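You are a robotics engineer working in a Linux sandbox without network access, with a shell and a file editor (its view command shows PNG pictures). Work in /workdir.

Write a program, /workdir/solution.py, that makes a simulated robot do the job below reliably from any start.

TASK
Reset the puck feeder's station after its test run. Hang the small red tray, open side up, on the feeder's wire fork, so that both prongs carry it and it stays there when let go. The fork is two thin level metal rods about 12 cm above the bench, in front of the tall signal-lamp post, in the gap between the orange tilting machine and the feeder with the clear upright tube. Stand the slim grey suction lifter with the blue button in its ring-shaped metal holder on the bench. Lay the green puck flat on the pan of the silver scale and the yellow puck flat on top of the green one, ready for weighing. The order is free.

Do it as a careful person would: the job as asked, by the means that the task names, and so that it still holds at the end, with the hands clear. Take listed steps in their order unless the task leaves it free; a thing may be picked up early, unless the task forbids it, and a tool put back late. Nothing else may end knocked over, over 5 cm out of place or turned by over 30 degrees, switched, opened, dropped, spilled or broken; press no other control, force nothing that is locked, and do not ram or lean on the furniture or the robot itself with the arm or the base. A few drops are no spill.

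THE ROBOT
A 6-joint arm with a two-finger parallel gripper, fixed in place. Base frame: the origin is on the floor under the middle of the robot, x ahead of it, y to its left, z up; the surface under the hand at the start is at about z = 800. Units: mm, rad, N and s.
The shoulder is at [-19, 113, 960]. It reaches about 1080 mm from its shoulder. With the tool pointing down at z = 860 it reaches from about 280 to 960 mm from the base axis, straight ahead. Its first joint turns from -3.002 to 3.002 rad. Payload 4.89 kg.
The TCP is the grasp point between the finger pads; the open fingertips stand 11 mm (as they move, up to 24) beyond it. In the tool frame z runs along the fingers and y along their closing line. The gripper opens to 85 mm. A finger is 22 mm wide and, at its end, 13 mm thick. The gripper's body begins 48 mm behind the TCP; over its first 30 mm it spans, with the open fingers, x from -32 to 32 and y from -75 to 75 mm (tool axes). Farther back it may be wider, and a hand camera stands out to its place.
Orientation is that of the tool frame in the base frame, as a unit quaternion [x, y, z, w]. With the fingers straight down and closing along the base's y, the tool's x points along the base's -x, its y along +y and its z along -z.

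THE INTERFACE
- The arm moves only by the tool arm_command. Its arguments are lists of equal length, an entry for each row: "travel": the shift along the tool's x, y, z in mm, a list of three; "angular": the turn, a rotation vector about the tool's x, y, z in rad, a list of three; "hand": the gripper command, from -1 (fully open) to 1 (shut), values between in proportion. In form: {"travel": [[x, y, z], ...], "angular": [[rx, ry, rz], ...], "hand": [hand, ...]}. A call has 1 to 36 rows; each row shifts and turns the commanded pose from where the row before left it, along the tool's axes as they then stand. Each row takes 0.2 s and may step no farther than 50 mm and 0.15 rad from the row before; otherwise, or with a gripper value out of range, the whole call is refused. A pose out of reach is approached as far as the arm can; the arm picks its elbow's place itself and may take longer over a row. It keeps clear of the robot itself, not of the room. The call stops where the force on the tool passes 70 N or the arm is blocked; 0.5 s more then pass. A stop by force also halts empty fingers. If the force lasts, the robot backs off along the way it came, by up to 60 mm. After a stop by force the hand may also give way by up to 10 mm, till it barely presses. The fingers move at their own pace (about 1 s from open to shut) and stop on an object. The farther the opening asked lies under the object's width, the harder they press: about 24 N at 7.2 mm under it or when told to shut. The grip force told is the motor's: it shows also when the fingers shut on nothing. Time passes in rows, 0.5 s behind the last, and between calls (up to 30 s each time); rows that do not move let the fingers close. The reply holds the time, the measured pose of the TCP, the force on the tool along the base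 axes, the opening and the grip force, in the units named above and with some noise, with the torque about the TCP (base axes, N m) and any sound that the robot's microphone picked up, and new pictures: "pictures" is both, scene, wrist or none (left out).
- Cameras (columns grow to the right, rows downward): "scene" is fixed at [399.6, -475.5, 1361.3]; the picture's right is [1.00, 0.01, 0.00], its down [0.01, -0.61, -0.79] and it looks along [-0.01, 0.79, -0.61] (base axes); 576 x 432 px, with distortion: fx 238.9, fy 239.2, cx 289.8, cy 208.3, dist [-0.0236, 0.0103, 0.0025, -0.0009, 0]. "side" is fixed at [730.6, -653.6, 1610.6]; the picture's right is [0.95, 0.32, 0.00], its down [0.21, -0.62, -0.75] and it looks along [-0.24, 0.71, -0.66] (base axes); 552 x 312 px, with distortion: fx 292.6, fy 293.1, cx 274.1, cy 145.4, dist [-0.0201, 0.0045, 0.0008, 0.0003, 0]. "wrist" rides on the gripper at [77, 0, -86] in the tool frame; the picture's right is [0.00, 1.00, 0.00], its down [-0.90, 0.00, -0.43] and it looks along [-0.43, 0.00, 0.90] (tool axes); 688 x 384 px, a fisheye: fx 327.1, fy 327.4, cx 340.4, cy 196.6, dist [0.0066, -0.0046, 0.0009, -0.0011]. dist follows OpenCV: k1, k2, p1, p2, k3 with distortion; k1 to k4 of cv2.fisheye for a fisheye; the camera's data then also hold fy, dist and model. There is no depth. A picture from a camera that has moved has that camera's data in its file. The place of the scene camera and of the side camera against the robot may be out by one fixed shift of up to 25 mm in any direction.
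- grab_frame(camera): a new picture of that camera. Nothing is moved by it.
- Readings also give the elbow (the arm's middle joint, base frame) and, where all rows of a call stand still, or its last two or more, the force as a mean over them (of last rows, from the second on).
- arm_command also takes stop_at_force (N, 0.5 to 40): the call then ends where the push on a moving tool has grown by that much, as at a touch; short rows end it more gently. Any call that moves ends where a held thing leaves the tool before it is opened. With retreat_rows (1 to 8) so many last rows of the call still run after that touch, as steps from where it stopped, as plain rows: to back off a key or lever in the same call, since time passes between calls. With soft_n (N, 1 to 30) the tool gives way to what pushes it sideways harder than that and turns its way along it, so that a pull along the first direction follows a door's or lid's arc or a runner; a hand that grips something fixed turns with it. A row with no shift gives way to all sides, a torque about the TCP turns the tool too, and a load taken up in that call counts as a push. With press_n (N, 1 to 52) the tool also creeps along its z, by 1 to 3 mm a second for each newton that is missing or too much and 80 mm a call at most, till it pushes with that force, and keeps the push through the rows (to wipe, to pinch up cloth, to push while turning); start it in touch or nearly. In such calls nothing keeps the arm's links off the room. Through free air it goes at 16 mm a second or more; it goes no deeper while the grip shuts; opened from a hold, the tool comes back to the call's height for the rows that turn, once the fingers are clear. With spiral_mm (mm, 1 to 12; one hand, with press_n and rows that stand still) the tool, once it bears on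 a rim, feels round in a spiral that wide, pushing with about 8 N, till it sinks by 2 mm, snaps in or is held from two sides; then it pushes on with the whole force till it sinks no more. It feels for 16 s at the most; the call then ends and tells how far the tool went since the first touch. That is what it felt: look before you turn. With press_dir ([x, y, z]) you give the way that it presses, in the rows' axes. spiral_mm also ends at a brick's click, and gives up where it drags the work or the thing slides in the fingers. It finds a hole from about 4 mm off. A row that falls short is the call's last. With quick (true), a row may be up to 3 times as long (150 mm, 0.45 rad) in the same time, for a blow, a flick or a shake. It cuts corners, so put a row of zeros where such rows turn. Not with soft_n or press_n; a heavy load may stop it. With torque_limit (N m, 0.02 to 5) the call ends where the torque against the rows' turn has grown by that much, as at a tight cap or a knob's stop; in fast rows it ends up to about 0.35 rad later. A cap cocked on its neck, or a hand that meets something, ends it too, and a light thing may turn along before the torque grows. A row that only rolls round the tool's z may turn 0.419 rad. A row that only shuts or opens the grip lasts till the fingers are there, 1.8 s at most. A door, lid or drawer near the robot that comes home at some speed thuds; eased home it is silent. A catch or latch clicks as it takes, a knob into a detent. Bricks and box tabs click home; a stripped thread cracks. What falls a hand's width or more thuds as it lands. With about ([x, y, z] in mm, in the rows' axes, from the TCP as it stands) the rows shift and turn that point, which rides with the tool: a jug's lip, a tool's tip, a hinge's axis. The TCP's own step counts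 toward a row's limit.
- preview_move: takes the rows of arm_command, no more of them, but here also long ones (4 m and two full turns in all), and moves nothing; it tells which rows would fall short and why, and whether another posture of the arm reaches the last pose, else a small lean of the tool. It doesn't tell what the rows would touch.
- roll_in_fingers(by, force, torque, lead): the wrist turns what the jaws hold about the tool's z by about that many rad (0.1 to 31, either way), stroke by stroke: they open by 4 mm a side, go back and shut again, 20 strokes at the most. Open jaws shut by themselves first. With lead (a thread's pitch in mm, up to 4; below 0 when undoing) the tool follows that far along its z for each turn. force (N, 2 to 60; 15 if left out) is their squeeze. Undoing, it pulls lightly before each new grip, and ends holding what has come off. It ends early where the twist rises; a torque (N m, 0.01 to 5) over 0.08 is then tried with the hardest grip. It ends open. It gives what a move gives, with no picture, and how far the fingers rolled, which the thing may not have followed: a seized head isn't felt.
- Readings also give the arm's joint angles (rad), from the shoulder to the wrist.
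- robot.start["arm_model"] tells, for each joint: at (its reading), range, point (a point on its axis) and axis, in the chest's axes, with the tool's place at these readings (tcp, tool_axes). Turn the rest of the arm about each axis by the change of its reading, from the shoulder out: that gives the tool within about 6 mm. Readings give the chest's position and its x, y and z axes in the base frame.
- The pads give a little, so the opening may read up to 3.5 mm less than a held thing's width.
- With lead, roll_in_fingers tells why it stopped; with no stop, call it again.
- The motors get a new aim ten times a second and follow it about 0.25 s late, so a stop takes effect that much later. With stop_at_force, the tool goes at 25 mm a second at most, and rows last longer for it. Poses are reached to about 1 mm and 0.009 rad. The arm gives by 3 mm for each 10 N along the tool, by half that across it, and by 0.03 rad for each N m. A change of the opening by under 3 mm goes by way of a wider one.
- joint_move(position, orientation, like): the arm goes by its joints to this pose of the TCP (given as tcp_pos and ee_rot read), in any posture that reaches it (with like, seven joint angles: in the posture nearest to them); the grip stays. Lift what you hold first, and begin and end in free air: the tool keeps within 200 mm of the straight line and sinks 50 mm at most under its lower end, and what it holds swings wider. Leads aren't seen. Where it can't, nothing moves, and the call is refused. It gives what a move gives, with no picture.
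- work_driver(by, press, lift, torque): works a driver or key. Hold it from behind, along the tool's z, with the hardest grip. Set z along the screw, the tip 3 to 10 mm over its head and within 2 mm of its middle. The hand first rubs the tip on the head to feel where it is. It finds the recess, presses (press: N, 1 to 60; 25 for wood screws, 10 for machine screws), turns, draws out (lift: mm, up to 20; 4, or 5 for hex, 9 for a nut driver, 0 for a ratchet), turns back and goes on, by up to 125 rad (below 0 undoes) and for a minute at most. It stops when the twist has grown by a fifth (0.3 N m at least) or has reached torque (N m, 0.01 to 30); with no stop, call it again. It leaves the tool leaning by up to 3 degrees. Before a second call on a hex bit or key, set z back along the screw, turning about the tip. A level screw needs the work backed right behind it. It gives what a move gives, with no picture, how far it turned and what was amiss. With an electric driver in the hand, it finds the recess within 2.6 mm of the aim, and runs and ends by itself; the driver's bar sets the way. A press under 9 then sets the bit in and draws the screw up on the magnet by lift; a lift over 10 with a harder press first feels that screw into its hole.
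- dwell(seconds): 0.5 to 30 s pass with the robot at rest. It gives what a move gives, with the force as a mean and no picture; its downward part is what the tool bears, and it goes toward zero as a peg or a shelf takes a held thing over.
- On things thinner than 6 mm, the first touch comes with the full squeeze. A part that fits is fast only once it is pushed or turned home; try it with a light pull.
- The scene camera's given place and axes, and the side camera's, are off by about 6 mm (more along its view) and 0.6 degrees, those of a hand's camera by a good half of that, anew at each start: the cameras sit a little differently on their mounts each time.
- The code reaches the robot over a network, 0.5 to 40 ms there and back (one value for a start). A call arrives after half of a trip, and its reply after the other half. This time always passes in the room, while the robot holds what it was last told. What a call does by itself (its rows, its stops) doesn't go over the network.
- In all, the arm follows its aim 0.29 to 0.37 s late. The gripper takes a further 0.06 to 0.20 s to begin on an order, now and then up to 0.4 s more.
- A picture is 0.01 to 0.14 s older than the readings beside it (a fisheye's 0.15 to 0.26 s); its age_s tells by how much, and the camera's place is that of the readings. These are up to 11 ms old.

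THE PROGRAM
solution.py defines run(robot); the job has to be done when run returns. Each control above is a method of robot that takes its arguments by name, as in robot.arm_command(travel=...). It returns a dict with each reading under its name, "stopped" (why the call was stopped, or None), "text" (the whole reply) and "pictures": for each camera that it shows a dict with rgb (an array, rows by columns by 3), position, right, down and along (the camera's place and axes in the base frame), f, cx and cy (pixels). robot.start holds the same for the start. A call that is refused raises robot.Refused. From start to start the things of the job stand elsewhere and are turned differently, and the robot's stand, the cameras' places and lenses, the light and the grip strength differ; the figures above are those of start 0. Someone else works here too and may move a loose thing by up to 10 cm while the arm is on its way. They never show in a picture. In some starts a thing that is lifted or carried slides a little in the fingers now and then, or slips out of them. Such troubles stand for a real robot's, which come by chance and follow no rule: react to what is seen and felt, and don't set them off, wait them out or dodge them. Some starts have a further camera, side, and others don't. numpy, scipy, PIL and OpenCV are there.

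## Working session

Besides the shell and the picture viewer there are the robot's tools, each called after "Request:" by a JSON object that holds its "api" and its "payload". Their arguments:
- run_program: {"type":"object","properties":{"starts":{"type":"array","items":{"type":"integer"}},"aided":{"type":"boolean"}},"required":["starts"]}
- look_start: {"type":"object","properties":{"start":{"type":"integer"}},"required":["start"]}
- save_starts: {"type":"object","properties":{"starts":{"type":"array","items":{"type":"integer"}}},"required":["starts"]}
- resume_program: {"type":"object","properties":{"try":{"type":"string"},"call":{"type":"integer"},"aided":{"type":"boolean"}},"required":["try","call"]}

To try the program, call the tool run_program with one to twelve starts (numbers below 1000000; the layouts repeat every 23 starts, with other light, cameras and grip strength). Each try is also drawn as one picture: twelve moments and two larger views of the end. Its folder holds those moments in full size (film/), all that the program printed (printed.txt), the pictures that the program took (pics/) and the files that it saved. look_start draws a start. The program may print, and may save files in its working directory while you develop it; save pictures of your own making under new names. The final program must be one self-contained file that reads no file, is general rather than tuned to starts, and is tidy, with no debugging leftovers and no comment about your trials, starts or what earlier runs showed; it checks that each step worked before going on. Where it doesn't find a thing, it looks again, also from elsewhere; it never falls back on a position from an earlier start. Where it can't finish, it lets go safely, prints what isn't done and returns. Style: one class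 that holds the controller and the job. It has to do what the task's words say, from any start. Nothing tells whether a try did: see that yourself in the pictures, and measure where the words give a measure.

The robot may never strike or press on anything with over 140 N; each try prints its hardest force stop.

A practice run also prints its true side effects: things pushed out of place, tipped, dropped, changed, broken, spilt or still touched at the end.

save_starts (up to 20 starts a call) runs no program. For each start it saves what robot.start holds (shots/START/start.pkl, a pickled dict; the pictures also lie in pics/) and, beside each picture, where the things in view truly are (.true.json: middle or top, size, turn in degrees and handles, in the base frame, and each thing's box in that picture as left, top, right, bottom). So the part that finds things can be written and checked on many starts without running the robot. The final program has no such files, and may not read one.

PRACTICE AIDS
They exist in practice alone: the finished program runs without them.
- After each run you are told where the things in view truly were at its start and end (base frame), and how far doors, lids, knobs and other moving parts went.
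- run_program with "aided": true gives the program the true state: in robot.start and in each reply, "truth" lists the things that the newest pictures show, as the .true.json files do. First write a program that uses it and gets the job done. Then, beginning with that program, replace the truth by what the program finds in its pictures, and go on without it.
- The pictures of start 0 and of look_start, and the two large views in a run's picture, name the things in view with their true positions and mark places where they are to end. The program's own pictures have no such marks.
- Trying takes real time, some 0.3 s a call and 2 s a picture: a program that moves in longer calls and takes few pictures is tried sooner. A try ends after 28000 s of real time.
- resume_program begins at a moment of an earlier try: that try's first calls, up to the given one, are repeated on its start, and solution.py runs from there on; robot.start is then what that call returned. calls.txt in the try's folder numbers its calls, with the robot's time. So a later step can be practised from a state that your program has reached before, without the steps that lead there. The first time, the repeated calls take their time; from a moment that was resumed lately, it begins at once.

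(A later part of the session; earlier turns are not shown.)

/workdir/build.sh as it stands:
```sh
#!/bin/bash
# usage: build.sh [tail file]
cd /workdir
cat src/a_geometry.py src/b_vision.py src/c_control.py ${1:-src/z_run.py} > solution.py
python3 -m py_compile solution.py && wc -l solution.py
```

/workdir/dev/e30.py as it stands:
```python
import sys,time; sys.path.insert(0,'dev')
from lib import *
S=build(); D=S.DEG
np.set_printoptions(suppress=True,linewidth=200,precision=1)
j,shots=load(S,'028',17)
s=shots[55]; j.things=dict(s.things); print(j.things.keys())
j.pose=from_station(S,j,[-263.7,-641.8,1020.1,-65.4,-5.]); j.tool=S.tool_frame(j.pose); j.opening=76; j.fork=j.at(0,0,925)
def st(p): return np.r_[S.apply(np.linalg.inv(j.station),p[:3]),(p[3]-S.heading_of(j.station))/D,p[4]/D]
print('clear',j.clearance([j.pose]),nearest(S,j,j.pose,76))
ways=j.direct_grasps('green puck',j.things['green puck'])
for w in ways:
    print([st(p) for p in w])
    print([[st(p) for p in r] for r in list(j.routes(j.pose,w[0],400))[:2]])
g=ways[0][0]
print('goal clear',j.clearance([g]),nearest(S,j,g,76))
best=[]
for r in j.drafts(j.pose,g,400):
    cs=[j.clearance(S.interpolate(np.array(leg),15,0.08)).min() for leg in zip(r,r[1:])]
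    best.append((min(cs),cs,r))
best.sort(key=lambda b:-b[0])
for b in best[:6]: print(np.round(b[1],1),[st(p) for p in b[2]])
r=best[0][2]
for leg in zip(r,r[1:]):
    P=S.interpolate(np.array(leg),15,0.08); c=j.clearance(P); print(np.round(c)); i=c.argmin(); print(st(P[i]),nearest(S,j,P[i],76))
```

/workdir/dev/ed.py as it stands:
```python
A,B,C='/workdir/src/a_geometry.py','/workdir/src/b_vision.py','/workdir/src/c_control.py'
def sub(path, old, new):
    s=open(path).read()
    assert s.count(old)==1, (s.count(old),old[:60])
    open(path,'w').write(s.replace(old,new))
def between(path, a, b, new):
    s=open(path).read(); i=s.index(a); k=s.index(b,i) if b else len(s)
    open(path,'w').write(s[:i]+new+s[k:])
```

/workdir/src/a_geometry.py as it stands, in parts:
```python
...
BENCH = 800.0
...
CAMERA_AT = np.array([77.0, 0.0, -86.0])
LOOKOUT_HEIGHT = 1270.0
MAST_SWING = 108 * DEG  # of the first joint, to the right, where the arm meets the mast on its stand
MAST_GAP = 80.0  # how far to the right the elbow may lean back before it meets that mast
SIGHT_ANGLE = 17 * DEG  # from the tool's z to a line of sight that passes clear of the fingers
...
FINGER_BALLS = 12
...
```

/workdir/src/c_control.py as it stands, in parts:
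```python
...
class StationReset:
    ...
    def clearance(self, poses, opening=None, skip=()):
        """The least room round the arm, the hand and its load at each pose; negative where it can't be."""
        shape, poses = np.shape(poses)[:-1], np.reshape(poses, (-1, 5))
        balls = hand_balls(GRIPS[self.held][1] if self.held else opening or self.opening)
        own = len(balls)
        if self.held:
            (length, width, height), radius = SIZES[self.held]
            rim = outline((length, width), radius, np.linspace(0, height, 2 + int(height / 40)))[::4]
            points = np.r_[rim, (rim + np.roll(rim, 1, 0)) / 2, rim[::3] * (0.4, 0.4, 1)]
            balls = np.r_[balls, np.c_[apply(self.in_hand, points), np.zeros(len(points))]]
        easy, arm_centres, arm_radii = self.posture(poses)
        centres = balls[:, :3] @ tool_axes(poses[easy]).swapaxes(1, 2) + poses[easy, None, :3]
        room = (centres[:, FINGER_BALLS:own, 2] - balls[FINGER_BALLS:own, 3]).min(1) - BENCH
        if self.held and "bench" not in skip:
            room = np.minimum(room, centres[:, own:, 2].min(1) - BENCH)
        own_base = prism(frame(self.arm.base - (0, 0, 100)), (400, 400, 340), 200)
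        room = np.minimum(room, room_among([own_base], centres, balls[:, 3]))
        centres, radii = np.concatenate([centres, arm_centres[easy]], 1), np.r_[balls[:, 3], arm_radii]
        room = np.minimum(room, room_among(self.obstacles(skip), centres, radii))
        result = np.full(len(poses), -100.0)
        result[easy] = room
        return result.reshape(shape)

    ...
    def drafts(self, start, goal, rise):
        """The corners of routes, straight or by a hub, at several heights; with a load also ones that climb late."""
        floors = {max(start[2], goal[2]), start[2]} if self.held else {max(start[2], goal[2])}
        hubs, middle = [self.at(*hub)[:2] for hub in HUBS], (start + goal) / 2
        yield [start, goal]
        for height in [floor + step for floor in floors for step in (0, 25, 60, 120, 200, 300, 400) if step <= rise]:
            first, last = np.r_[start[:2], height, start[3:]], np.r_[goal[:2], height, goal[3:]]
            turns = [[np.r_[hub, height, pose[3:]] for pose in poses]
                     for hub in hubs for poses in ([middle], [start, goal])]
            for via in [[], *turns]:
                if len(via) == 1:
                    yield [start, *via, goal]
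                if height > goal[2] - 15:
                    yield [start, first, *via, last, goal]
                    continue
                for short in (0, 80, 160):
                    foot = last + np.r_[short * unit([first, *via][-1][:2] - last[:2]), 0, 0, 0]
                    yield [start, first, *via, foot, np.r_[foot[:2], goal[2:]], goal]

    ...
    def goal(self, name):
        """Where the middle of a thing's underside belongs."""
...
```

```bash
cd /workdir && cp -r src src_bak_1830 && python3 - <<'EOF'
import sys; sys.path.insert(0,'dev')
from ed import *
sub(C,"""        room = (centres[:, FINGER_BALLS:own, 2] - balls[FINGER_BALLS:own, 3]).min(1) - BENCH
""","""        room = (centres[:, FINGER_BALLS:own, 2] - balls[FINGER_BALLS:own, 3]).min(1) - BENCH
        room = np.minimum(room, (arm_centres[easy, :, 2] - arm_radii).min(1) - ARM_FLOOR)
""")
sub(A,"""LOOKOUT_HEIGHT = 1270.0
""","""LOOKOUT_HEIGHT = 1270.0
ARM_FLOOR = BENCH + 70  # the wrist and the forearm stay above this height
""")
sub(C,"""        yield [start, goal]
        for height""","""        yield [start, goal]
        for hub in hubs if abs(goal[2] - start[2]) < rise else []:
            yield [start, np.r_[hub, start[2:]], np.r_[hub, goal[2:]], goal]
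        for height""")
EOF
python3 dev/e30.py | head -5
(python3 -u dev/e12.py 0 1 2 3 4 5 6 7 8 9 10 11 > /tmp/a.txt 2>&1 & python3 -u dev/e12.py 12 13 14 15 16 17 18 19 20 21 22 > /tmp/b.txt 2>&1; wait); cat /tmp/a.txt /tmp/b.txt | cut -c1-260
```

```text
dict_keys(['lifter', 'yellow puck', 'green puck', 'scale', 'block tray'])
clear [40.] [(212.1, 'cradle motor', [84.0, 0.0, -100.0, 21.0]), (221.4, 'cradle gearbox', [84.0, 0.0, -100.0, 21.0]), (252.6, 'cradle neck', [84.0, 0.0, -100.0, 21.0]), (272.0, 'cradle', [84.0, 0.0, -100.0, 21.0])]
[array([ 220.2, -461.7,  882.9,   90. ,   40. ]), array([ 220.2, -437.9,  854.6,   90. ,   40. ]), array([ 220.3, -413.5,  825.5,   90. ,   40. ])]
[[array([ -90. , -560. , 1020.1,  -65.4,   -5. ]), array([ -90. , -560. ,  882.9,   90. ,   40. ]), array([ 220.2, -461.7,  882.9,   90. ,   40. ])], [array([  50. , -560. , 1020.1,  -65.4,   -5. ]), array([  50. , -560. ,  882.9,   90. ,   40. ]), array([ 220.2, -461.7,  882.9,   90. ,   40. ])]]
goal clear [5.3] [(5.3, 'pocket table', [0.0, -62.0, -95.0, 9.0]), (23.8, 'pocket table foot', [0.0, -70.0, -42.0, 8.0]), (25.4, 'pocket table load', [0.0, -62.0, -95.0, 9.0]), (47.7, 'pendant', 'arm0')]
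0 6 done
    li l25 [14cm hi2 nar1 o0] c39 tr-no tr l10 [33cm hi0 nar0 o0] c40 tr l38 [47cm hi20 nar1 o0] c9 gr l0 [74cm hi0 nar13 o0] c40 ye l0 [57cm hi0 nar0 o0] c40 3s
1 6 done
    li l25 [15cm hi2 nar1 o0] c40 tr l38 [66cm hi16 nar1 o0] c9 gr l30 [63cm hi0 nar0 o0] c40 ye l30 [59cm hi0 nar0 o0] c40 2s
2 6 done
    li l25 [12cm hi1 nar1 o0] c39 tr l38 [69cm hi25 nar1 o0] c10 gr l-10 [66cm hi0 nar0 o0] c40 ye l0 [51cm hi0 nar0 o0] c40 3s
3 6 done
    li l25 [38cm hi2 nar1 o0] c40 tr l38 [85cm hi34 nar12 o0] c9 gr l-10 [58cm hi0 nar0 o0] c40 ye l20 [52cm hi0 nar0 o2] c40 2s
4 6 done
    li l25 [23cm hi2 nar1 o0] c40 tr-no tr l10 [34cm hi0 nar0 o0] c40 tr l38 [46cm hi20 nar1 o0] c9 gr l20 [61cm hi0 nar0 o0] c40 ye l0 [54cm hi0 nar0 o0] c40 2s
5 6 done
    li l25 [39cm hi4 nar1 o0] c40 tr l38 [58cm hi17 nar5 o0] c9 gr l0 [50cm hi0 nar0 o2] c40 ye l0 [35cm hi0 nar0 o2] c40 2s
6 6 done
    li l25 [32cm hi2 nar1 o0] c39 tr l38 [72cm hi34 nar6 o0] c10 gr l-10 [55cm hi0 nar0 o0] c40 ye l0 [52cm hi0 nar0 o0] c40 2s
7 6 done
    li l25 [23cm hi2 nar1 o0] c40 tr-no tr l10 [43cm hi0 nar0 o0] c25 tr l38 [49cm hi34 nar1 o0] c11 gr l30 [62cm hi0 nar0 o0] c40 ye l0 [44cm hi0 nar0 o0] c40 2s
8 6 done
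    li l25 [27cm hi2 nar2 o0] c40 tr l38 [51cm hi20 nar1 o0] c9 gr l-10 [60cm hi0 nar0 o0] c40 ye l0 [58cm hi0 nar0 o3] c40 1s
9 6 done
    li l25 [17cm hi2 nar1 o0] c40 tr l38 [40cm hi16 nar1 o0] c9 gr l0 [67cm hi0 nar0 o0] c40 ye l0 [49cm hi0 nar0 o2] c40 3s
10 6 done
    li l25 [34cm hi2 nar1 o0] c40 tr l38 [62cm hi25 nar1 o0] c9 gr l20 [59cm hi0 nar0 o0] c38 ye l0 [40cm hi0 nar0 o0] c24 1s
11 6 done
    li l25 [21cm hi2 nar1 o0] c39 tr l38 [56cm hi20 nar1 o0] c13 gr l10 [63cm hi0 nar1 o0] c40 ye l0 [55cm hi0 nar0 o0] c40 1s
12 6 done
    li l25 [16cm hi2 nar1 o0] c40 tr l38 [36cm hi25 nar0 o0] c9 gr l10 [57cm hi0 nar0 o0] c30 ye l0 [46cm hi0 nar0 o0] c29 2s
13 6 done
    li l25 [19cm hi2 nar1 o0] c40 tr-no tr l10 [50cm hi0 nar0 o1] c34 tr l38 [36cm hi23 nar1 o0] c8 gr l0 [46cm hi0 nar0 o2] c40 ye l10 [49cm hi0 nar0 o7] c40 3s
14 6 done
    li l25 [13cm hi1 nar1 o0] c40 tr-no tr l0 [7cm hi0 nar0 o0] c40 tr l38 [32cm hi21 nar1 o0] c9 gr l40 [59cm hi0 nar0 o0] c40 ye l-10 [55cm hi0 nar0 o5] c40 3s
15 6 done
    li l25 [16cm hi2 nar1 o0] c39 tr l38 [54cm hi25 nar1 o0] c9 gr l0 [56cm hi0 nar0 o0] c27 ye l20 [60cm hi0 nar0 o1] c40 1s
16 6 done
    li l25 [40cm hi9 nar1 o0] c40 tr l38 [44cm hi20 nar1 o0] c9 gr l0 [52cm hi0 nar0 o0] c40 ye l20 [56cm hi0 nar0 o0] c17 1s
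17 6 done
    li l25 [34cm hi2 nar1 o0] c40 tr-no tr l10 [28cm hi0 nar0 o0] c34 tr l38 [42cm hi20 nar0 o0] c9 gr-no gr l20 [29cm hi0 nar15 o0] c18 gr l0 [47cm hi0 nar0 o0] c19 ye l10 [58cm hi0 nar0 o0] c30 4s
18 6 done
    li l25 [10cm hi1 nar1 o2] c39 tr l38 [44cm hi25 nar0 o0] c9 gr l-10 [53cm hi0 nar0 o0] c40 ye l0 [64cm hi0 nar0 o0] c40 1s
19 6 done
    li l25 [34cm hi2 nar1 o0] c40 tr l38 [50cm hi25 nar1 o0] c9 gr l-10 [55cm hi0 nar0 o0] c40 ye l20 [57cm hi0 nar0 o6] c29 3s
20 6 done
    li l25 [27cm hi2 nar1 o0] c39 tr l38 [54cm hi25 nar1 o0] c9 gr l0 [46cm hi0 nar0 o0] c40 ye l0 [60cm hi0 nar0 o0] c40 3s
21 6 done
    li l25 [42cm hi6 nar1 o0] c40 tr l38 [46cm hi25 nar0 o0] c10 gr l20 [56cm hi0 nar0 o0] c19 ye l-10 [47cm hi0 nar0 o3] c19 2s
22 6 done
    li l25 [18cm hi2 nar1 o0] c39 tr l38 [59cm hi25 nar1 o0] c9 gr l-10 [55cm hi0 nar0 o0] c40 ye l0 [39cm hi0 nar0 o0] c40 1s
```

```bash
cd /workdir && (for a in "lifter lie 80 0" "tray move 80 0" "lifter move 60 0"; do python3 -u dev/e23.py $a; done > /tmp/a.txt 2>&1 & for a in "green_puck move 120 0" "yellow_puck move 120 0" "tray drop 60 0"; do set -- $a; python3 -u dev/e23.py "${1/_/ }" $2 $3 $4; done > /tmp/b.txt 2>&1; wait); cat /tmp/a.txt /tmp/b.txt | cut -c1-200
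```

```text
22 L 17 [ 270. -508.  816.] hd -98 False no room to take the lifter li-no li-no 0s
28 L 15 [ 274. -620.  816.] hd -136 False no room to take the lifter li-no li-no 0s
33 L 20 [ 185. -791.  816.] hd 69 False no room to take the lifter li-no li-no 0s
41 L 15 [ 223. -626.  816.] hd -124 False no room to take the lifter li-no li-no 0s
47 L 2 [ 184. -846.  816.] hd -160 False no clear way for the arm li-no li l5 7s
lifter lie failed 5 restaged 33 of 80
tray move failed 0 restaged 21 of 80
lifter move failed 0 restaged 1 of 60
22 L 17 [ 304. -188.  810.] hd -49 False no room to take the green puck gr-no gr-no 0s
60 L 4 [ 238. -242.  810.] hd 65 False no room to take the green puck gr-no gr-no 0s
61 L 9 [ 227. -250.  810.] hd 25 False no room to take the green puck gr-no gr-no 0s
77 L 1 [ 247. -276.  810.] hd -55 False no room to take the green puck gr-no gr-no 0s
green puck move failed 4 restaged 7 of 120
yellow puck move failed 0 restaged 1 of 120
tray drop failed 0 restaged 19 of 60
```

```bash
cd /workdir && sed -i 's/^ARM_FLOOR = BENCH + 70/ARM_FLOOR = BENCH + 0/' src/a_geometry.py && (python3 -u dev/e23.py lifter lie 80 0 > /tmp/a.txt 2>&1 & python3 -u dev/e23.py "green puck" move 120 0 > /tmp/b.txt 2>&1; wait); sed -i 's/^ARM_FLOOR = BENCH + 0/ARM_FLOOR = BENCH + 70/' src/a_geometry.py; cat /tmp/a.txt /tmp/b.txt | cut -c1-200; grep -n ARM_FLOOR src/*.py
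```

```text
22 L 17 [ 270. -508.  816.] hd -98 False no room to take the lifter li-no li-no 0s
28 L 15 [ 274. -620.  816.] hd -136 False no room to take the lifter li-no li-no 0s
33 L 20 [ 185. -791.  816.] hd 69 False no room to take the lifter li-no li-no 0s
41 L 15 [ 223. -626.  816.] hd -124 False no room to take the lifter li-no li-no 0s
47 L 2 [ 184. -846.  816.] hd -160 False no clear way for the arm li-no li l5 7s
lifter lie failed 5 restaged 33 of 80
22 L 17 [ 304. -188.  810.] hd -49 False no room to take the green puck gr-no gr-no 0s
60 L 4 [ 238. -242.  810.] hd 65 False no clear way for the arm gr-no gr l50 0s
77 L 1 [ 247. -276.  810.] hd -55 False no clear way for the arm gr-no gr l50 0s
green puck move failed 3 restaged 7 of 120
src/a_geometry.py:25:ARM_FLOOR = BENCH + 70  # the wrist and the forearm stay above this height
src/c_control.py:116:        room = np.minimum(room, (arm_centres[easy, :, 2] - arm_radii).min(1) - ARM_FLOOR)
```

```bash
cd /workdir && cp -r src src_bak_1850 && ./build.sh dev/log.py
```

```text
1557 solution.py
```

Request:
{"api": "run_program", "payload": {"starts": [135,136,137,138,139,140,141,142,143,144,145,146]}}

```text
start 135: the program ran to its end; ended at 295 s after 244 calls; force stops 0; side effects: none; picture: runs/029_start135/film.png
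truly, at the start (base frame, mm): catch tray middle [627.0, 78.0, 817.0], turned 121.0 degrees; tray fork under the feeder outlet top [661.0, 555.0, 925.0], turned 0.0 degrees; suction lifter middle [763.0, 60.0, 864.0], turned -121.0 degrees; lifter holder top [785.0, -220.0, 842.0], turned 0.0 degrees; puck middle [786.0, 227.0, 810.0], turned 105.0 degrees; bench scale pan top [395.0, -212.0, 818.0], turned 0.0 degrees; puck middle [763.0, -51.0, 810.0], turned -11.0 degrees; lifter button middle [763.0, 60.0, 931.0], slid to -0.0 (shut 0.0, open 2.0); orange cradle middle [524.0, 419.0, 1057.0], turned to 41.0 degrees (shut -45.0, open 45.0)
truly, at the end (base frame, mm): catch tray middle [660.0, 551.0, 942.0], turned -178.0 degrees; tray fork under the feeder outlet top [661.0, 555.0, 925.0], turned 0.0 degrees; suction lifter middle [785.0, -221.0, 872.0], turned -120.0 degrees; lifter holder top [785.0, -220.0, 842.0], turned 0.0 degrees; puck middle [397.0, -211.0, 828.0], turned 101.0 degrees; bench scale pan top [395.0, -212.0, 818.0], turned 0.0 degrees; puck middle [398.0, -211.0, 848.0], turned -11.0 degrees; lifter button middle [785.0, -221.0, 939.0], slid to -0.0 (shut 0.0, open 2.0); orange cradle middle [524.0, 419.0, 1057.0], turned to 41.0 degrees (shut -45.0, open 45.0); box middle [1016.0, 70.0, 996.0], turned 1.0 degrees; square block middle [630.0, -220.0, 814.0], turned -3.0 degrees; square block middle [570.0, -220.0, 814.0], turned 11.0 degrees
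truly, parts that move: lifter button slides from 0 (shut) to 2 (open) mm: -0 at the start, -0 to -0 on the way, -0 at the end; orange cradle turns from -45 (shut) to 45 (open) degrees: 41 at the start, 41 to 41 on the way, 41 at the end; pendant feed key slides from 0 (shut) to 2 (open) mm: -0 at the start, -0 to -0 on the way, -0 at the end; scan key slides from 0 (shut) to 2 (open) mm: -0 at the start, -0 to -0 on the way, -0 at the end; mode switch turns from -35 (shut) to 35 (open) degrees: 35 at the start, 35 to 35 on the way, 35 at the end; clear key slides from 0 (shut) to 2 (open) mm: -0 at the start, -0 to -0 on the way, -0 at the end; bench scale tare button slides from 0 (shut) to 2 (open) mm: -0 at the start, -0 to -0 on the way, -0 at the end; pusher slides from 0 (shut) to 78 (open) mm: 0 at the start, 0 to 0 on the way, 0 at the end
done

start 136: the program ran to its end; ended at 300 s after 252 calls; force stops 0; side effects: none; picture: runs/029_start136/film.png
truly, at the start (base frame, mm): catch tray middle [668.0, 241.0, 817.0], turned -67.0 degrees; tray fork under the feeder outlet top [611.0, 705.0, 925.0], turned 0.0 degrees; suction lifter middle [789.0, 380.0, 864.0], turned -21.0 degrees; lifter holder top [735.0, -70.0, 842.0], turned 0.0 degrees; puck middle [678.0, 389.0, 810.0], turned 2.0 degrees; bench scale pan top [345.0, 94.0, 818.0], turned 0.0 degrees; puck middle [843.0, 228.0, 810.0], turned 134.0 degrees; orange cradle middle [474.0, 569.0, 1057.0], turned to 41.0 degrees (shut -45.0, open 45.0)
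truly, at the end (base frame, mm): catch tray middle [614.0, 699.0, 942.0], turned 3.0 degrees; tray fork under the feeder outlet top [611.0, 705.0, 925.0], turned 0.0 degrees; suction lifter middle [736.0, -69.0, 872.0], turned -21.0 degrees; lifter holder top [735.0, -70.0, 842.0], turned 0.0 degrees; puck middle [345.0, 95.0, 828.0], turned 20.0 degrees; bench scale pan top [345.0, 94.0, 818.0], turned 0.0 degrees; puck middle [345.0, 95.0, 848.0], turned 102.0 degrees; square block middle [580.0, 86.0, 814.0], turned -3.0 degrees; square block middle [520.0, 86.0, 814.0], turned 11.0 degrees; square block middle [640.0, 86.0, 814.0], turned 6.0 degrees; lifter button middle [736.0, -69.0, 939.0], slid to -0.0 (shut 0.0, open 2.0); block tray middle [580.0, 56.0, 808.0], turned -1.0 degrees; square block middle [580.0, 24.0, 814.0], turned -8.0 degrees; square block middle [520.0, 24.0, 814.0], turned 5.0 degrees; square block middle [640.0, 24.0, 814.0], turned 2.0 degrees; orange cradle middle [474.0, 569.0, 1057.0], turned to 41.0 degrees (shut -45.0, open 45.0)
truly, parts that move: orange cradle turns from -45 (shut) to 45 (open) degrees: 41 at the start, 41 to 41 on the way, 41 at the end; bench scale tare button slides from 0 (shut) to 2 (open) mm: -0 at the start, -0 to -0 on the way, -0 at the end; lifter button slides from 0 (shut) to 2 (open) mm: -0 at the start, -0 to -0 on the way, -0 at the end; pendant feed key slides from 0 (shut) to 2 (open) mm: -0 at the start, -0 to -0 on the way, -0 at the end; scan key slides from 0 (shut) to 2 (open) mm: -0 at the start, -0 to -0 on the way, -0 at the end; mode switch turns from -35 (shut) to 35 (open) degrees: 35 at the start, 35 to 35 on the way, 35 at the end; clear key slides from 0 (shut) to 2 (open) mm: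 -0 at the start, -0 to -0 on the way, -0 at the end; pusher slides from 0 (shut) to 78 (open) mm: 0 at the start, 0 to 0 on the way, 0 at the end
done

start 137: the program ran to its end; ended at 284 s after 244 calls; force stops 0; side effects: none; picture: runs/029_start137/film.png
truly, at the start (base frame, mm): catch tray middle [430.0, 0.0, 817.0], turned 18.0 degrees; tray fork under the feeder outlet top [611.0, 505.0, 925.0], turned 0.0 degrees; suction lifter middle [793.0, -73.0, 864.0], turned -73.0 degrees; lifter holder top [735.0, -270.0, 842.0], turned 0.0 degrees; puck middle [655.0, 8.0, 810.0], turned 123.0 degrees; bench scale pan top [345.0, -203.0, 818.0], turned 0.0 degrees; puck middle [697.0, 168.0, 810.0], turned 37.0 degrees; lifter button middle [793.0, -73.0, 931.0], slid to -0.0 (shut 0.0, open 2.0); square block middle [580.0, -211.0, 814.0], turned -3.0 degrees; square block middle [520.0, -211.0, 814.0], turned 11.0 degrees; square block middle [640.0, -211.0, 814.0], turned 6.0 degrees; block tray middle [580.0, -241.0, 808.0], turned -1.0 degrees; square block middle [580.0, -273.0, 814.0], turned -8.0 degrees; square block middle [520.0, -273.0, 814.0], turned 5.0 degrees; square block middle [640.0, -273.0, 814.0], turned 2.0 degrees; bench scale middle [345.0, -221.0, 809.0], turned 0.0 degrees
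truly, at the end (base frame, mm): catch tray middle [611.0, 499.0, 942.0], turned 2.0 degrees; tray fork under the feeder outlet top [611.0, 505.0, 925.0], turned 0.0 degrees; suction lifter middle [737.0, -270.0, 872.0], turned -73.0 degrees; lifter holder top [735.0, -270.0, 842.0], turned 0.0 degrees; puck middle [347.0, -202.0, 828.0], turned 124.0 degrees; bench scale pan top [345.0, -203.0, 818.0], turned 0.0 degrees; puck middle [347.0, -202.0, 848.0], turned 37.0 degrees; lifter button middle [737.0, -270.0, 939.0], slid to -0.0 (shut 0.0, open 2.0); square block middle [580.0, -211.0, 814.0], turned -3.0 degrees; orange cradle middle [474.0, 369.0, 1057.0], turned to 41.0 degrees (shut -45.0, open 45.0); square block middle [520.0, -211.0, 814.0], turned 11.0 degrees; square block middle [640.0, -211.0, 814.0], turned 6.0 degrees; box middle [966.0, 20.0, 996.0], turned 1.0 degrees; block tray middle [580.0, -241.0, 808.0], turned -1.0 degrees; square block middle [580.0, -273.0, 814.0], turned -8.0 degrees; square block middle [520.0, -273.0, 814.0], turned 5.0 degrees
truly, parts that move: lifter button slides from 0 (shut) to 2 (open) mm: -0 at the start, -0 to -0 on the way, -0 at the end; orange cradle turns from -45 (shut) to 45 (open) degrees: 41 at the start, 41 to 41 on the way, 41 at the end; pendant feed key slides from 0 (shut) to 2 (open) mm: -0 at the start, -0 to -0 on the way, -0 at the end; scan key slides from 0 (shut) to 2 (open) mm: -0 at the start, -0 to -0 on the way, -0 at the end; mode switch turns from -35 (shut) to 35 (open) degrees: 35 at the start, 35 to 35 on the way, 35 at the end; clear key slides from 0 (shut) to 2 (open) mm: -0 at the start, -0 to -0 on the way, -0 at the end; bench scale tare button slides from 0 (shut) to 2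 (open) mm: -0 at the start, -0 to -0 on the way, -0 at the end; pusher slides from 0 (shut) to 78 (open) mm: 0 at the start, 0 to 0 on the way, 0 at the end
done

start 138: the program ran to its end; ended at 371 s after 317 calls; force stops 0; side effects: none; picture: runs/029_start138/film.png
truly, at the start (base frame, mm): catch tray middle [346.0, 27.0, 817.0], turned -52.0 degrees; tray fork under the feeder outlet top [611.0, 505.0, 925.0], turned 0.0 degrees; suction lifter middle [689.0, -114.0, 864.0], turned 88.0 degrees; lifter holder top [735.0, -270.0, 842.0], turned 0.0 degrees; puck middle [806.0, -17.0, 810.0], turned 162.0 degrees; bench scale pan top [345.0, -245.0, 818.0], turned 0.0 degrees; puck middle [799.0, 279.0, 810.0], turned 55.0 degrees; orange cradle middle [474.0, 369.0, 1057.0], turned to 41.0 degrees (shut -45.0, open 45.0); lifter button middle [689.0, -114.0, 931.0], slid to -0.0 (shut 0.0, open 2.0)
truly, at the end (base frame, mm): catch tray middle [614.0, 499.0, 942.0], turned 2.0 degrees; tray fork under the feeder outlet top [611.0, 505.0, 925.0], turned 0.0 degrees; suction lifter middle [735.0, -272.0, 872.0], turned 88.0 degrees; lifter holder top [735.0, -270.0, 842.0], turned 0.0 degrees; puck middle [348.0, -246.0, 828.0], turned 158.0 degrees; bench scale pan top [345.0, -245.0, 818.0], turned 0.0 degrees; puck middle [348.0, -247.0, 848.0], turned 54.0 degrees; lifter button middle [735.0, -272.0, 939.0], slid to -0.0 (shut 0.0, open 2.0); orange cradle middle [474.0, 369.0, 1057.0], turned to 41.0 degrees (shut -45.0, open 45.0); box middle [966.0, 20.0, 996.0], turned 1.0 degrees; square block middle [580.0, -253.0, 814.0], turned -3.0 degrees; square block middle [520.0, -253.0, 814.0], turned 11.0 degrees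; square block middle [640.0, -253.0, 814.0], turned 6.0 degrees
truly, parts that move: orange cradle turns from -45 (shut) to 45 (open) degrees: 41 at the start, 41 to 41 on the way, 41 at the end; lifter button slides from 0 (shut) to 2 (open) mm: -0 at the start, -0 to -0 on the way, -0 at the end; pendant feed key slides from 0 (shut) to 2 (open) mm: -0 at the start, -0 to -0 on the way, -0 at the end; scan key slides from 0 (shut) to 2 (open) mm: -0 at the start, -0 to -0 on the way, -0 at the end; mode switch turns from -35 (shut) to 35 (open) degrees: 35 at the start, 35 to 35 on the way, 35 at the end; clear key slides from 0 (shut) to 2 (open) mm: -0 at the start, -0 to -0 on the way, -0 at the end; bench scale tare button slides from 0 (shut) to 2 (open) mm: -0 at the start, -0 to -0 on the way, -0 at the end; pusher slides from 0 (shut) to 78 (open) mm: 0 at the start, 0 to 0 on the way, 0 at the end
trouble: the tray slipped out of the fingers
trouble: the tray slipped out of the fingers
done

start 139: the program ran to its end; ended at 298 s after 241 calls; force stops 0; side effects: none; picture: runs/029_start139/film.png
truly, at the start (base frame, mm): catch tray middle [393.0, 383.0, 817.0], turned 167.0 degrees; tray fork under the feeder outlet top [75.0, 789.0, 925.0], turned 45.0 degrees; suction lifter middle [639.0, 488.0, 864.0], turned -55.0 degrees; lifter holder top [711.0, 329.0, 842.0], turned 45.0 degrees; puck middle [545.0, 681.0, 810.0], turned -155.0 degrees; bench scale pan top [406.0, 82.0, 818.0], turned 45.0 degrees; puck middle [443.0, 709.0, 810.0], turned 155.0 degrees; square block middle [535.0, 200.0, 814.0], turned 56.0 degrees; square block middle [579.0, 156.0, 814.0], turned 50.0 degrees; square block middle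 [578.0, 243.0, 814.0], turned 42.0 degrees; bench scale tare button middle [518.0, 47.0, 819.0], slid to -0.0 (shut 0.0, open 2.0); bench scale middle [419.0, 69.0, 809.0], turned 45.0 degrees; square block middle [622.0, 199.0, 814.0], turned 37.0 degrees
truly, at the end (base frame, mm): catch tray middle [78.0, 787.0, 942.0], turned -134.0 degrees; tray fork under the feeder outlet top [75.0, 789.0, 925.0], turned 45.0 degrees; suction lifter middle [712.0, 330.0, 872.0], turned -55.0 degrees; lifter holder top [711.0, 329.0, 842.0], turned 45.0 degrees; puck middle [405.0, 82.0, 828.0], turned -155.0 degrees; bench scale pan top [406.0, 82.0, 818.0], turned 45.0 degrees; puck middle [404.0, 81.0, 848.0], turned 155.0 degrees; lifter button middle [712.0, 330.0, 939.0], slid to -0.0 (shut 0.0, open 2.0); orange cradle middle [74.0, 596.0, 1057.0], turned to 41.0 degrees (shut -45.0, open 45.0); square block middle [578.0, 243.0, 814.0], turned 42.0 degrees; square block middle [535.0, 200.0, 814.0], turned 56.0 degrees; square block middle [620.0, 285.0, 814.0], turned 51.0 degrees; box middle [669.0, 697.0, 996.0], turned 46.0 degrees
truly, parts that move: bench scale tare button slides from 0 (shut) to 2 (open) mm: -0 at the start, -0 to -0 on the way, -0 at the end; orange cradle turns from -45 (shut) to 45 (open) degrees: 41 at the start, 41 to 41 on the way, 41 at the end; lifter button slides from 0 (shut) to 2 (open) mm: -0 at the start, -0 to -0 on the way, -0 at the end; mode switch turns from -35 (shut) to 35 (open) degrees: 35 at the start, 35 to 35 on the way, 35 at the end; pendant feed key slides from 0 (shut) to 2 (open) mm: -0 at the start, -0 to -0 on the way, -0 at the end; scan key slides from 0 (shut) to 2 (open) mm: -0 at the start, -0 to -0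 on the way, -0 at the end; clear key slides from 0 (shut) to 2 (open) mm: -0 at the start, -0 to -0 on the way, -0 at the end; pusher slides from 0 (shut) to 78 (open) mm: 0 at the start, 0 to 0 on the way, 0 at the end
done

start 140: the program ran to its end; ended at 338 s after 285 calls; force stops 0; side effects: none; picture: runs/029_start140/film.png
truly, at the start (base frame, mm): catch tray middle [504.0, -85.0, 817.0], turned 105.0 degrees; tray fork under the feeder outlet top [661.0, 455.0, 925.0], turned 0.0 degrees; suction lifter middle [708.0, -209.0, 864.0], turned 88.0 degrees; lifter holder top [785.0, -320.0, 842.0], turned 0.0 degrees; puck middle [761.0, -127.0, 810.0], turned -44.0 degrees; bench scale pan top [395.0, -339.0, 818.0], turned 0.0 degrees; puck middle [755.0, 168.0, 810.0], turned 124.0 degrees; orange cradle middle [524.0, 319.0, 1057.0], turned to 41.0 degrees (shut -45.0, open 45.0)
truly, at the end (base frame, mm): catch tray middle [659.0, 451.0, 942.0], turned -176.0 degrees; tray fork under the feeder outlet top [661.0, 455.0, 925.0], turned 0.0 degrees; suction lifter middle [785.0, -320.0, 872.0], turned 93.0 degrees; lifter holder top [785.0, -320.0, 842.0], turned 0.0 degrees; puck middle [396.0, -338.0, 828.0], turned -44.0 degrees; bench scale pan top [395.0, -339.0, 818.0], turned 0.0 degrees; puck middle [395.0, -338.0, 848.0], turned 126.0 degrees; lifter button middle [785.0, -320.0, 939.0], slid to -0.0 (shut 0.0, open 2.0); orange cradle middle [524.0, 319.0, 1057.0], turned to 41.0 degrees (shut -45.0, open 45.0); box middle [1016.0, -30.0, 996.0], turned 1.0 degrees
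truly, parts that move: orange cradle turns from -45 (shut) to 45 (open) degrees: 41 at the start, 41 to 41 on the way, 41 at the end; lifter button slides from 0 (shut) to 2 (open) mm: -0 at the start, -0 to -0 on the way, -0 at the end; pendant feed key slides from 0 (shut) to 2 (open) mm: -0 at the start, -0 to -0 on the way, -0 at the end; scan key slides from 0 (shut) to 2 (open) mm: -0 at the start, -0 to -0 on the way, -0 at the end; mode switch turns from -35 (shut) to 35 (open) degrees: 35 at the start, 35 to 35 on the way, 35 at the end; clear key slides from 0 (shut) to 2 (open) mm: -0 at the start, -0 to -0 on the way, -0 at the end; bench scale tare button slides from 0 (shut) to 2 (open) mm: -0 at the start, -0 to -0 on the way, -0 at the end; pusher slides from 0 (shut) to 78 (open) mm: 0 at the start, 0 to 0 on the way, 0 at the end
trouble: the yellow puck slipped out of the fingers
done

start 141: the program ran to its end; ended at 309 s after 251 calls; force stops 0; side effects: none; picture: runs/029_start141/film.png
truly, at the start (base frame, mm): catch tray middle [402.0, -209.0, 817.0], turned 91.0 degrees; tray fork under the feeder outlet top [931.0, -75.0, 925.0], turned -45.0 degrees; suction lifter middle [726.0, -408.0, 864.0], turned 85.0 degrees; lifter holder top [471.0, -710.0, 842.0], turned -45.0 degrees; puck middle [776.0, -546.0, 810.0], turned -9.0 degrees; bench scale pan top [285.0, -344.0, 818.0], turned -45.0 degrees; puck middle [818.0, -338.0, 810.0], turned 118.0 degrees; lifter button middle [726.0, -408.0, 931.0], slid to -0.0 (shut 0.0, open 2.0); orange cradle middle [738.0, -74.0, 1057.0], turned to 41.0 degrees (shut -45.0, open 45.0); square block middle [403.0, -474.0, 814.0], turned -34.0 degrees
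truly, at the end (base frame, mm): catch tray middle [927.0, -77.0, 942.0], turned 141.0 degrees; tray fork under the feeder outlet top [931.0, -75.0, 925.0], turned -45.0 degrees; suction lifter middle [469.0, -710.0, 872.0], turned 86.0 degrees; lifter holder top [471.0, -710.0, 842.0], turned -45.0 degrees; puck middle [286.0, -343.0, 828.0], turned -9.0 degrees; bench scale pan top [285.0, -344.0, 818.0], turned -45.0 degrees; puck middle [286.0, -341.0, 848.0], turned 119.0 degrees; lifter button middle [469.0, -710.0, 939.0], slid to -0.0 (shut 0.0, open 2.0); square block middle [446.0, -516.0, 814.0], turned -48.0 degrees; square block middle [403.0, -474.0, 814.0], turned -34.0 degrees; square block middle [488.0, -558.0, 814.0], turned -39.0 degrees; block tray middle [424.0, -537.0, 808.0], turned -46.0 degrees; square block middle [402.0, -560.0, 814.0], turned -53.0 degrees; orange cradle middle [738.0, -74.0, 1057.0], turned to 41.0 degrees (shut -45.0, open 45.0); square block middle [359.0, -517.0, 814.0], turned -40.0 degrees; square block middle [444.0, -602.0, 814.0], turned -43.0 degrees
truly, parts that move: lifter button slides from 0 (shut) to 2 (open) mm: -0 at the start, -0 to -0 on the way, -0 at the end; orange cradle turns from -45 (shut) to 45 (open) degrees: 41 at the start, 41 to 41 on the way, 41 at the end; bench scale tare button slides from 0 (shut) to 2 (open) mm: -0 at the start, -0 to -0 on the way, -0 at the end; pendant feed key slides from 0 (shut) to 2 (open) mm: -0 at the start, -0 to -0 on the way, -0 at the end; scan key slides from 0 (shut) to 2 (open) mm: -0 at the start, -0 to -0 on the way, -0 at the end; mode switch turns from -35 (shut) to 35 (open) degrees: 35 at the start, 35 to 35 on the way, 35 at the end; clear key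 slides from 0 (shut) to 2 (open) mm: -0 at the start, -0 to -0 on the way, -0 at the end; pusher slides from 0 (shut) to 78 (open) mm: 0 at the start, 0 to 0 on the way, 0 at the end
done

start 142: the program ran to its end; ended at 3 s after 3 calls; force stops 0; side effects: none; picture: runs/029_start142/film.png
truly, at the start (base frame, mm): catch tray middle [334.0, -263.0, 817.0], turned 41.0 degrees; tray fork under the feeder outlet top [860.0, -75.0, 925.0], turned -45.0 degrees; suction lifter middle [552.0, -493.0, 864.0], turned -96.0 degrees; lifter holder top [400.0, -710.0, 842.0], turned -45.0 degrees; puck middle [600.0, -647.0, 810.0], turned 75.0 degrees; bench scale pan top [156.0, -402.0, 818.0], turned -45.0 degrees; puck middle [764.0, -447.0, 810.0], turned -162.0 degrees; bench scale middle [144.0, -415.0, 809.0], turned -45.0 degrees; bench scale tare button middle [122.0, -515.0, 819.0], slid to -0.0 (shut 0.0, open 2.0); square block middle [275.0, -532.0, 814.0], turned -34.0 degrees; square block middle [231.0, -575.0, 814.0], turned -40.0 degrees
truly, at the end (base frame, mm): catch tray middle [334.0, -263.0, 817.0], turned 41.0 degrees; tray fork under the feeder outlet top [860.0, -75.0, 925.0], turned -45.0 degrees; suction lifter middle [552.0, -493.0, 864.0], turned -96.0 degrees; lifter holder top [400.0, -710.0, 842.0], turned -45.0 degrees; puck middle [600.0, -647.0, 810.0], turned 75.0 degrees; bench scale pan top [156.0, -402.0, 818.0], turned -45.0 degrees; puck middle [764.0, -447.0, 810.0], turned -162.0 degrees; bench scale middle [144.0, -415.0, 809.0], turned -45.0 degrees
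truly, parts that move: bench scale tare button slides from 0 (shut) to 2 (open) mm: -0 at the start, -0 to -0 on the way, -0 at the end
trouble: the arm fell short of its aim
trouble: the arm fell short of its aim
trouble: the arm fell short of its aim
not done: lifter, tray, green puck, yellow puck

start 143: the program ran to its end; ended at 280 s after 234 calls; force stops 0; side effects: none; picture: runs/029_start143/film.png
truly, at the start (base frame, mm): catch tray middle [566.0, -306.0, 817.0], turned -163.0 degrees; tray fork under the feeder outlet top [931.0, -75.0, 925.0], turned -45.0 degrees; suction lifter middle [710.0, -373.0, 864.0], turned -83.0 degrees; lifter holder top [470.0, -711.0, 842.0], turned -45.0 degrees; puck middle [639.0, -426.0, 810.0], turned 173.0 degrees; bench scale pan top [335.0, -294.0, 818.0], turned -45.0 degrees; puck middle [742.0, -528.0, 810.0], turned 45.0 degrees; bench scale middle [322.0, -307.0, 809.0], turned -45.0 degrees; bench scale tare button middle [301.0, -407.0, 819.0], slid to -0.0 (shut 0.0, open 2.0)
truly, at the end (base frame, mm): catch tray middle [930.0, -80.0, 942.0], turned 137.0 degrees; tray fork under the feeder outlet top [931.0, -75.0, 925.0], turned -45.0 degrees; suction lifter middle [472.0, -710.0, 872.0], turned -84.0 degrees; lifter holder top [470.0, -711.0, 842.0], turned -45.0 degrees; puck middle [335.0, -294.0, 828.0], turned 173.0 degrees; bench scale pan top [335.0, -294.0, 818.0], turned -45.0 degrees; puck middle [335.0, -294.0, 848.0], turned 45.0 degrees; square block middle [496.0, -466.0, 814.0], turned -48.0 degrees; square block middle [453.0, -424.0, 814.0], turned -34.0 degrees; square block middle [538.0, -508.0, 814.0], turned -39.0 degrees; square block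 middle [452.0, -510.0, 814.0], turned -53.0 degrees; lifter button middle [472.0, -710.0, 939.0], slid to -0.0 (shut 0.0, open 2.0); block tray middle [474.0, -487.0, 808.0], turned -46.0 degrees; square block middle [409.0, -467.0, 814.0], turned -40.0 degrees; square block middle [494.0, -552.0, 814.0], turned -43.0 degrees; orange cradle middle [738.0, -74.0, 1057.0], turned to 41.0 degrees (shut -45.0, open 45.0)
truly, parts that move: bench scale tare button slides from 0 (shut) to 2 (open) mm: -0 at the start, -0 to -0 on the way, -0 at the end; orange cradle turns from -45 (shut) to 45 (open) degrees: 41 at the start, 41 to 41 on the way, 41 at the end; lifter button slides from 0 (shut) to 2 (open) mm: -0 at the start, -0 to -0 on the way, -0 at the end; pendant feed key slides from 0 (shut) to 2 (open) mm: -0 at the start, -0 to -0 on the way, -0 at the end; scan key slides from 0 (shut) to 2 (open) mm: -0 at the start, -0 to -0 on the way, -0 at the end; mode switch turns from -35 (shut) to 35 (open) degrees: 35 at the start, 35 to 35 on the way, 35 at the end; clear key slides from 0 (shut) to 2 (open) mm: -0 at the start, -0 to -0 on the way, -0 at the end; stop button cap turns from 0 (shut) to 50 (open) degrees: -0 at the start, -0 to -0 on the way, -0 at the end
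done

start 144: the program ran to its end; ended at 292 s after 250 calls; force stops 0; side effects: none; picture: runs/029_start144/film.png
truly, at the start (base frame, mm): catch tray middle [507.0, 190.0, 817.0], turned -173.0 degrees; tray fork under the feeder outlet top [711.0, 605.0, 925.0], turned 0.0 degrees; suction lifter middle [750.0, 18.0, 864.0], turned -38.0 degrees; lifter holder top [835.0, -170.0, 842.0], turned 0.0 degrees; puck middle [888.0, 93.0, 810.0], turned 54.0 degrees; bench scale pan top [445.0, -113.0, 818.0], turned 0.0 degrees; puck middle [782.0, 273.0, 810.0], turned -144.0 degrees; bench scale tare button middle [500.0, -217.0, 819.0], slid to -0.0 (shut 0.0, open 2.0); square block middle [620.0, -183.0, 814.0], turned 5.0 degrees; bench scale middle [445.0, -131.0, 809.0], turned 0.0 degrees; square block middle [620.0, -121.0, 814.0], turned 11.0 degrees; square block middle [680.0, -183.0, 814.0], turned -8.0 degrees; lifter button middle [750.0, 18.0, 931.0], slid to -0.0 (shut 0.0, open 2.0); square block middle [680.0, -121.0, 814.0], turned -3.0 degrees; block tray middle [680.0, -151.0, 808.0], turned -1.0 degrees; square block middle [740.0, -183.0, 814.0], turned 2.0 degrees
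truly, at the end (base frame, mm): catch tray middle [715.0, 600.0, 942.0], turned -178.0 degrees; tray fork under the feeder outlet top [711.0, 605.0, 925.0], turned 0.0 degrees; suction lifter middle [836.0, -169.0, 872.0], turned -39.0 degrees; lifter holder top [835.0, -170.0, 842.0], turned 0.0 degrees; puck middle [447.0, -114.0, 828.0], turned 53.0 degrees; bench scale pan top [445.0, -113.0, 818.0], turned 0.0 degrees; puck middle [447.0, -113.0, 848.0], turned -144.0 degrees; lifter button middle [836.0, -169.0, 939.0], slid to -0.0 (shut 0.0, open 2.0); orange cradle middle [574.0, 469.0, 1057.0], turned to 41.0 degrees (shut -45.0, open 45.0); square block middle [680.0, -121.0, 814.0], turned -3.0 degrees; square block middle [620.0, -121.0, 814.0], turned 11.0 degrees; square block middle [740.0, -121.0, 814.0], turned 6.0 degrees; box middle [1066.0, 120.0, 996.0], turned 1.0 degrees; block tray middle [680.0, -151.0, 808.0], turned -1.0 degrees
truly, parts that move: bench scale tare button slides from 0 (shut) to 2 (open) mm: -0 at the start, -0 to -0 on the way, -0 at the end; lifter button slides from 0 (shut) to 2 (open) mm: -0 at the start, -0 to -0 on the way, -0 at the end; orange cradle turns from -45 (shut) to 45 (open) degrees: 41 at the start, 41 to 41 on the way, 41 at the end; pendant feed key slides from 0 (shut) to 2 (open) mm: -0 at the start, -0 to -0 on the way, -0 at the end; scan key slides from 0 (shut) to 2 (open) mm: -0 at the start, -0 to -0 on the way, -0 at the end; mode switch turns from -35 (shut) to 35 (open) degrees: 35 at the start, 35 to 35 on the way, 35 at the end; clear key slides from 0 (shut) to 2 (open) mm: -0 at the start, -0 to -0 on the way, -0 at the end; pusher slides from 0 (shut) to 78 (open) mm: 0 at the start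, 0 to 0 on the way, 0 at the end
done

start 145: the program ran to its end; ended at 337 s after 285 calls; force stops 0; side effects: none; picture: runs/029_start145/film.png
truly, at the start (base frame, mm): catch tray middle [364.0, -269.0, 817.0], turned 23.0 degrees; tray fork under the feeder outlet top [860.0, -145.0, 925.0], turned -45.0 degrees; suction lifter middle [643.0, -705.0, 864.0], turned 32.0 degrees; lifter holder top [400.0, -781.0, 842.0], turned -45.0 degrees; puck middle [570.0, -611.0, 810.0], turned 115.0 degrees; bench scale pan top [168.0, -411.0, 818.0], turned -45.0 degrees; puck middle [780.0, -515.0, 810.0], turned -79.0 degrees; orange cradle middle [667.0, -145.0, 1057.0], turned to 41.0 degrees (shut -45.0, open 45.0)
truly, at the end (base frame, mm): catch tray middle [859.0, -148.0, 942.0], turned -43.0 degrees; tray fork under the feeder outlet top [860.0, -145.0, 925.0], turned -45.0 degrees; suction lifter middle [399.0, -782.0, 872.0], turned 32.0 degrees; lifter holder top [400.0, -781.0, 842.0], turned -45.0 degrees; puck middle [166.0, -410.0, 828.0], turned 114.0 degrees; bench scale pan top [168.0, -411.0, 818.0], turned -45.0 degrees; puck middle [165.0, -409.0, 848.0], turned -20.0 degrees; lifter button middle [399.0, -782.0, 939.0], slid to -0.0 (shut 0.0, open 2.0); square block middle [328.0, -583.0, 814.0], turned -48.0 degrees; square block middle [371.0, -625.0, 814.0], turned -39.0 degrees; square block middle [286.0, -540.0, 814.0], turned -34.0 degrees; orange cradle middle [667.0, -145.0, 1057.0], turned to 41.0 degrees (shut -45.0, open 45.0); block tray middle [307.0, -604.0, 808.0], turned -46.0 degrees; square block middle [285.0, -626.0, 814.0], turned -53.0 degrees; square block middle [327.0, -669.0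, 814.0], turned -43.0 degrees; box middle [768.0, -739.0, 996.0], turned -44.0 degrees
truly, parts that move: orange cradle turns from -45 (shut) to 45 (open) degrees: 41 at the start, 41 to 41 on the way, 41 at the end; bench scale tare button slides from 0 (shut) to 2 (open) mm: -0 at the start, -0 to -0 on the way, -0 at the end; lifter button slides from 0 (shut) to 2 (open) mm: -0 at the start, -0 to -0 on the way, -0 at the end; pendant feed key slides from 0 (shut) to 2 (open) mm: -0 at the start, -0 to -0 on the way, -0 at the end; scan key slides from 0 (shut) to 2 (open) mm: -0 at the start, -0 to -0 on the way, -0 at the end; mode switch turns from -35 (shut) to 35 (open) degrees: 35 at the start, 35 to 35 on the way, 35 at the end; clear key slides from 0 (shut) to 2 (open) mm: -0 at the start, -0 to -0 on the way, -0 at the end; pusher slides from 0 (shut) to 78 (open) mm: 0 at the start, 0 to 0 on the way, 0 at the end
done

start 146: the program ran to its end; ended at 314 s after 262 calls; force stops 0; side effects: none; picture: runs/029_start146/film.png
truly, at the start (base frame, mm): catch tray middle [577.0, 111.0, 817.0], turned 177.0 degrees; tray fork under the feeder outlet top [661.0, 555.0, 925.0], turned 0.0 degrees; suction lifter middle [775.0, -64.0, 864.0], turned 110.0 degrees; lifter holder top [785.0, -220.0, 842.0], turned 0.0 degrees; puck middle [867.0, -37.0, 810.0], turned -152.0 degrees; bench scale pan top [395.0, -67.0, 818.0], turned 0.0 degrees; puck middle [764.0, 313.0, 810.0], turned -4.0 degrees; orange cradle middle [524.0, 419.0, 1057.0], turned to 41.0 degrees (shut -45.0, open 45.0)
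truly, at the end (base frame, mm): catch tray middle [660.0, 551.0, 942.0], turned -174.0 degrees; tray fork under the feeder outlet top [661.0, 555.0, 925.0], turned 0.0 degrees; suction lifter middle [784.0, -221.0, 872.0], turned 110.0 degrees; lifter holder top [785.0, -220.0, 842.0], turned 0.0 degrees; puck middle [395.0, -68.0, 828.0], turned -152.0 degrees; bench scale pan top [395.0, -67.0, 818.0], turned 0.0 degrees; puck middle [394.0, -66.0, 848.0], turned -5.0 degrees; square block middle [630.0, -75.0, 814.0], turned -3.0 degrees; square block middle [570.0, -75.0, 814.0], turned 11.0 degrees; square block middle [690.0, -75.0, 814.0], turned 6.0 degrees; lifter button middle [784.0, -221.0, 939.0], slid to -0.0 (shut 0.0, open 2.0); block tray middle [630.0, -105.0, 808.0], turned -1.0 degrees; square block middle [630.0, -137.0, 814.0], turned -8.0 degrees; square block middle [570.0, -137.0, 814.0], turned 5.0 degrees; square block middle [690.0, -137.0, 814.0], turned 2.0 degrees; orange cradle middle [524.0, 419.0, 1057.0], turned to 41.0 degrees (shut -45.0, open 45.0)
truly, parts that move: orange cradle turns from -45 (shut) to 45 (open) degrees: 41 at the start, 41 to 41 on the way, 41 at the end; lifter button slides from 0 (shut) to 2 (open) mm: -0 at the start, -0 to -0 on the way, -0 at the end; bench scale tare button slides from 0 (shut) to 2 (open) mm: -0 at the start, -0 to -0 on the way, -0 at the end; pendant feed key slides from 0 (shut) to 2 (open) mm: -0 at the start, -0 to -0 on the way, -0 at the end; scan key slides from 0 (shut) to 2 (open) mm: -0 at the start, -0 to -0 on the way, -0 at the end; mode switch turns from -35 (shut) to 35 (open) degrees: 35 at the start, 35 to 35 on the way, 35 at the end; clear key slides from 0 (shut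) to 2 (open) mm: -0 at the start, -0 to -0 on the way, -0 at the end; pusher slides from 0 (shut) to 78 (open) mm: 0 at the start, 0 to 0 on the way, 0 at the end
done
```

```bash
cd /workdir && cat runs/029_start142/log.txt | cut -c1-400; cat runs/029_start142/calls.txt; ls runs/029_start142 runs/029_start142/pics
```

```text
   1    1.1    ! arm_command [166.5, -421.8, 1259.4] F [-0.1, 0.8, 0.3] w 85.1 out of reach, approached as far as the arm can: row 2 (row 2: the arm would meet the robot's body; short by 11.0 mm and 0.0 rad)
   1    1.1 TROUBLE the arm fell short of its aim [ 166.5 -421.8 1259.4    0.    -0. ] ['map_station', 'find_station', 'send']
   2    1.9    ! arm_command [166.5, -421.8, 1259.3] F [0.2, 0.3, 0.3] w 85.1 out of reach, approached as far as the arm can: row 1 (row 1: the arm would meet the robot's body; short by 10.0 mm and 0.0 rad)
   2    1.9 TROUBLE the arm fell short of its aim [ 166.5 -421.8 1259.3    0.    -0. ] ['map_station', 'find_station', 'send']
   3    2.8    ! arm_command [166.5, -421.8, 1259.4] F [-0.6, -1.2, -0.3] w 85.1 out of reach, approached as far as the arm can: row 1 (row 1: the arm would meet the robot's body; short by 11.0 mm and 0.0 rad)
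   3    2.8 TROUBLE the arm fell short of its aim [ 166.5 -421.8 1259.4    0.    -0. ] ['map_station', 'find_station', 'send']
   3    2.8 END cpu 0 pics 0
1 1.1 s arm_command
2 1.9 s arm_command
3 2.8 s arm_command
runs/029_start142:
calls.txt
film
film.png
log.txt
metas.pkl
pics
printed.txt
solution.py

runs/029_start142/pics:
000_scene.json
000_scene.png
000_side.json
000_side.png
000_wrist.json
000_wrist.png
```

Request:
{"api": "save_starts", "payload": {"starts": [142]}}

```text
shots/142: start.pkl, pics/000_scene.true.json, pics/000_wrist.true.json, pics/000_side.true.json
```

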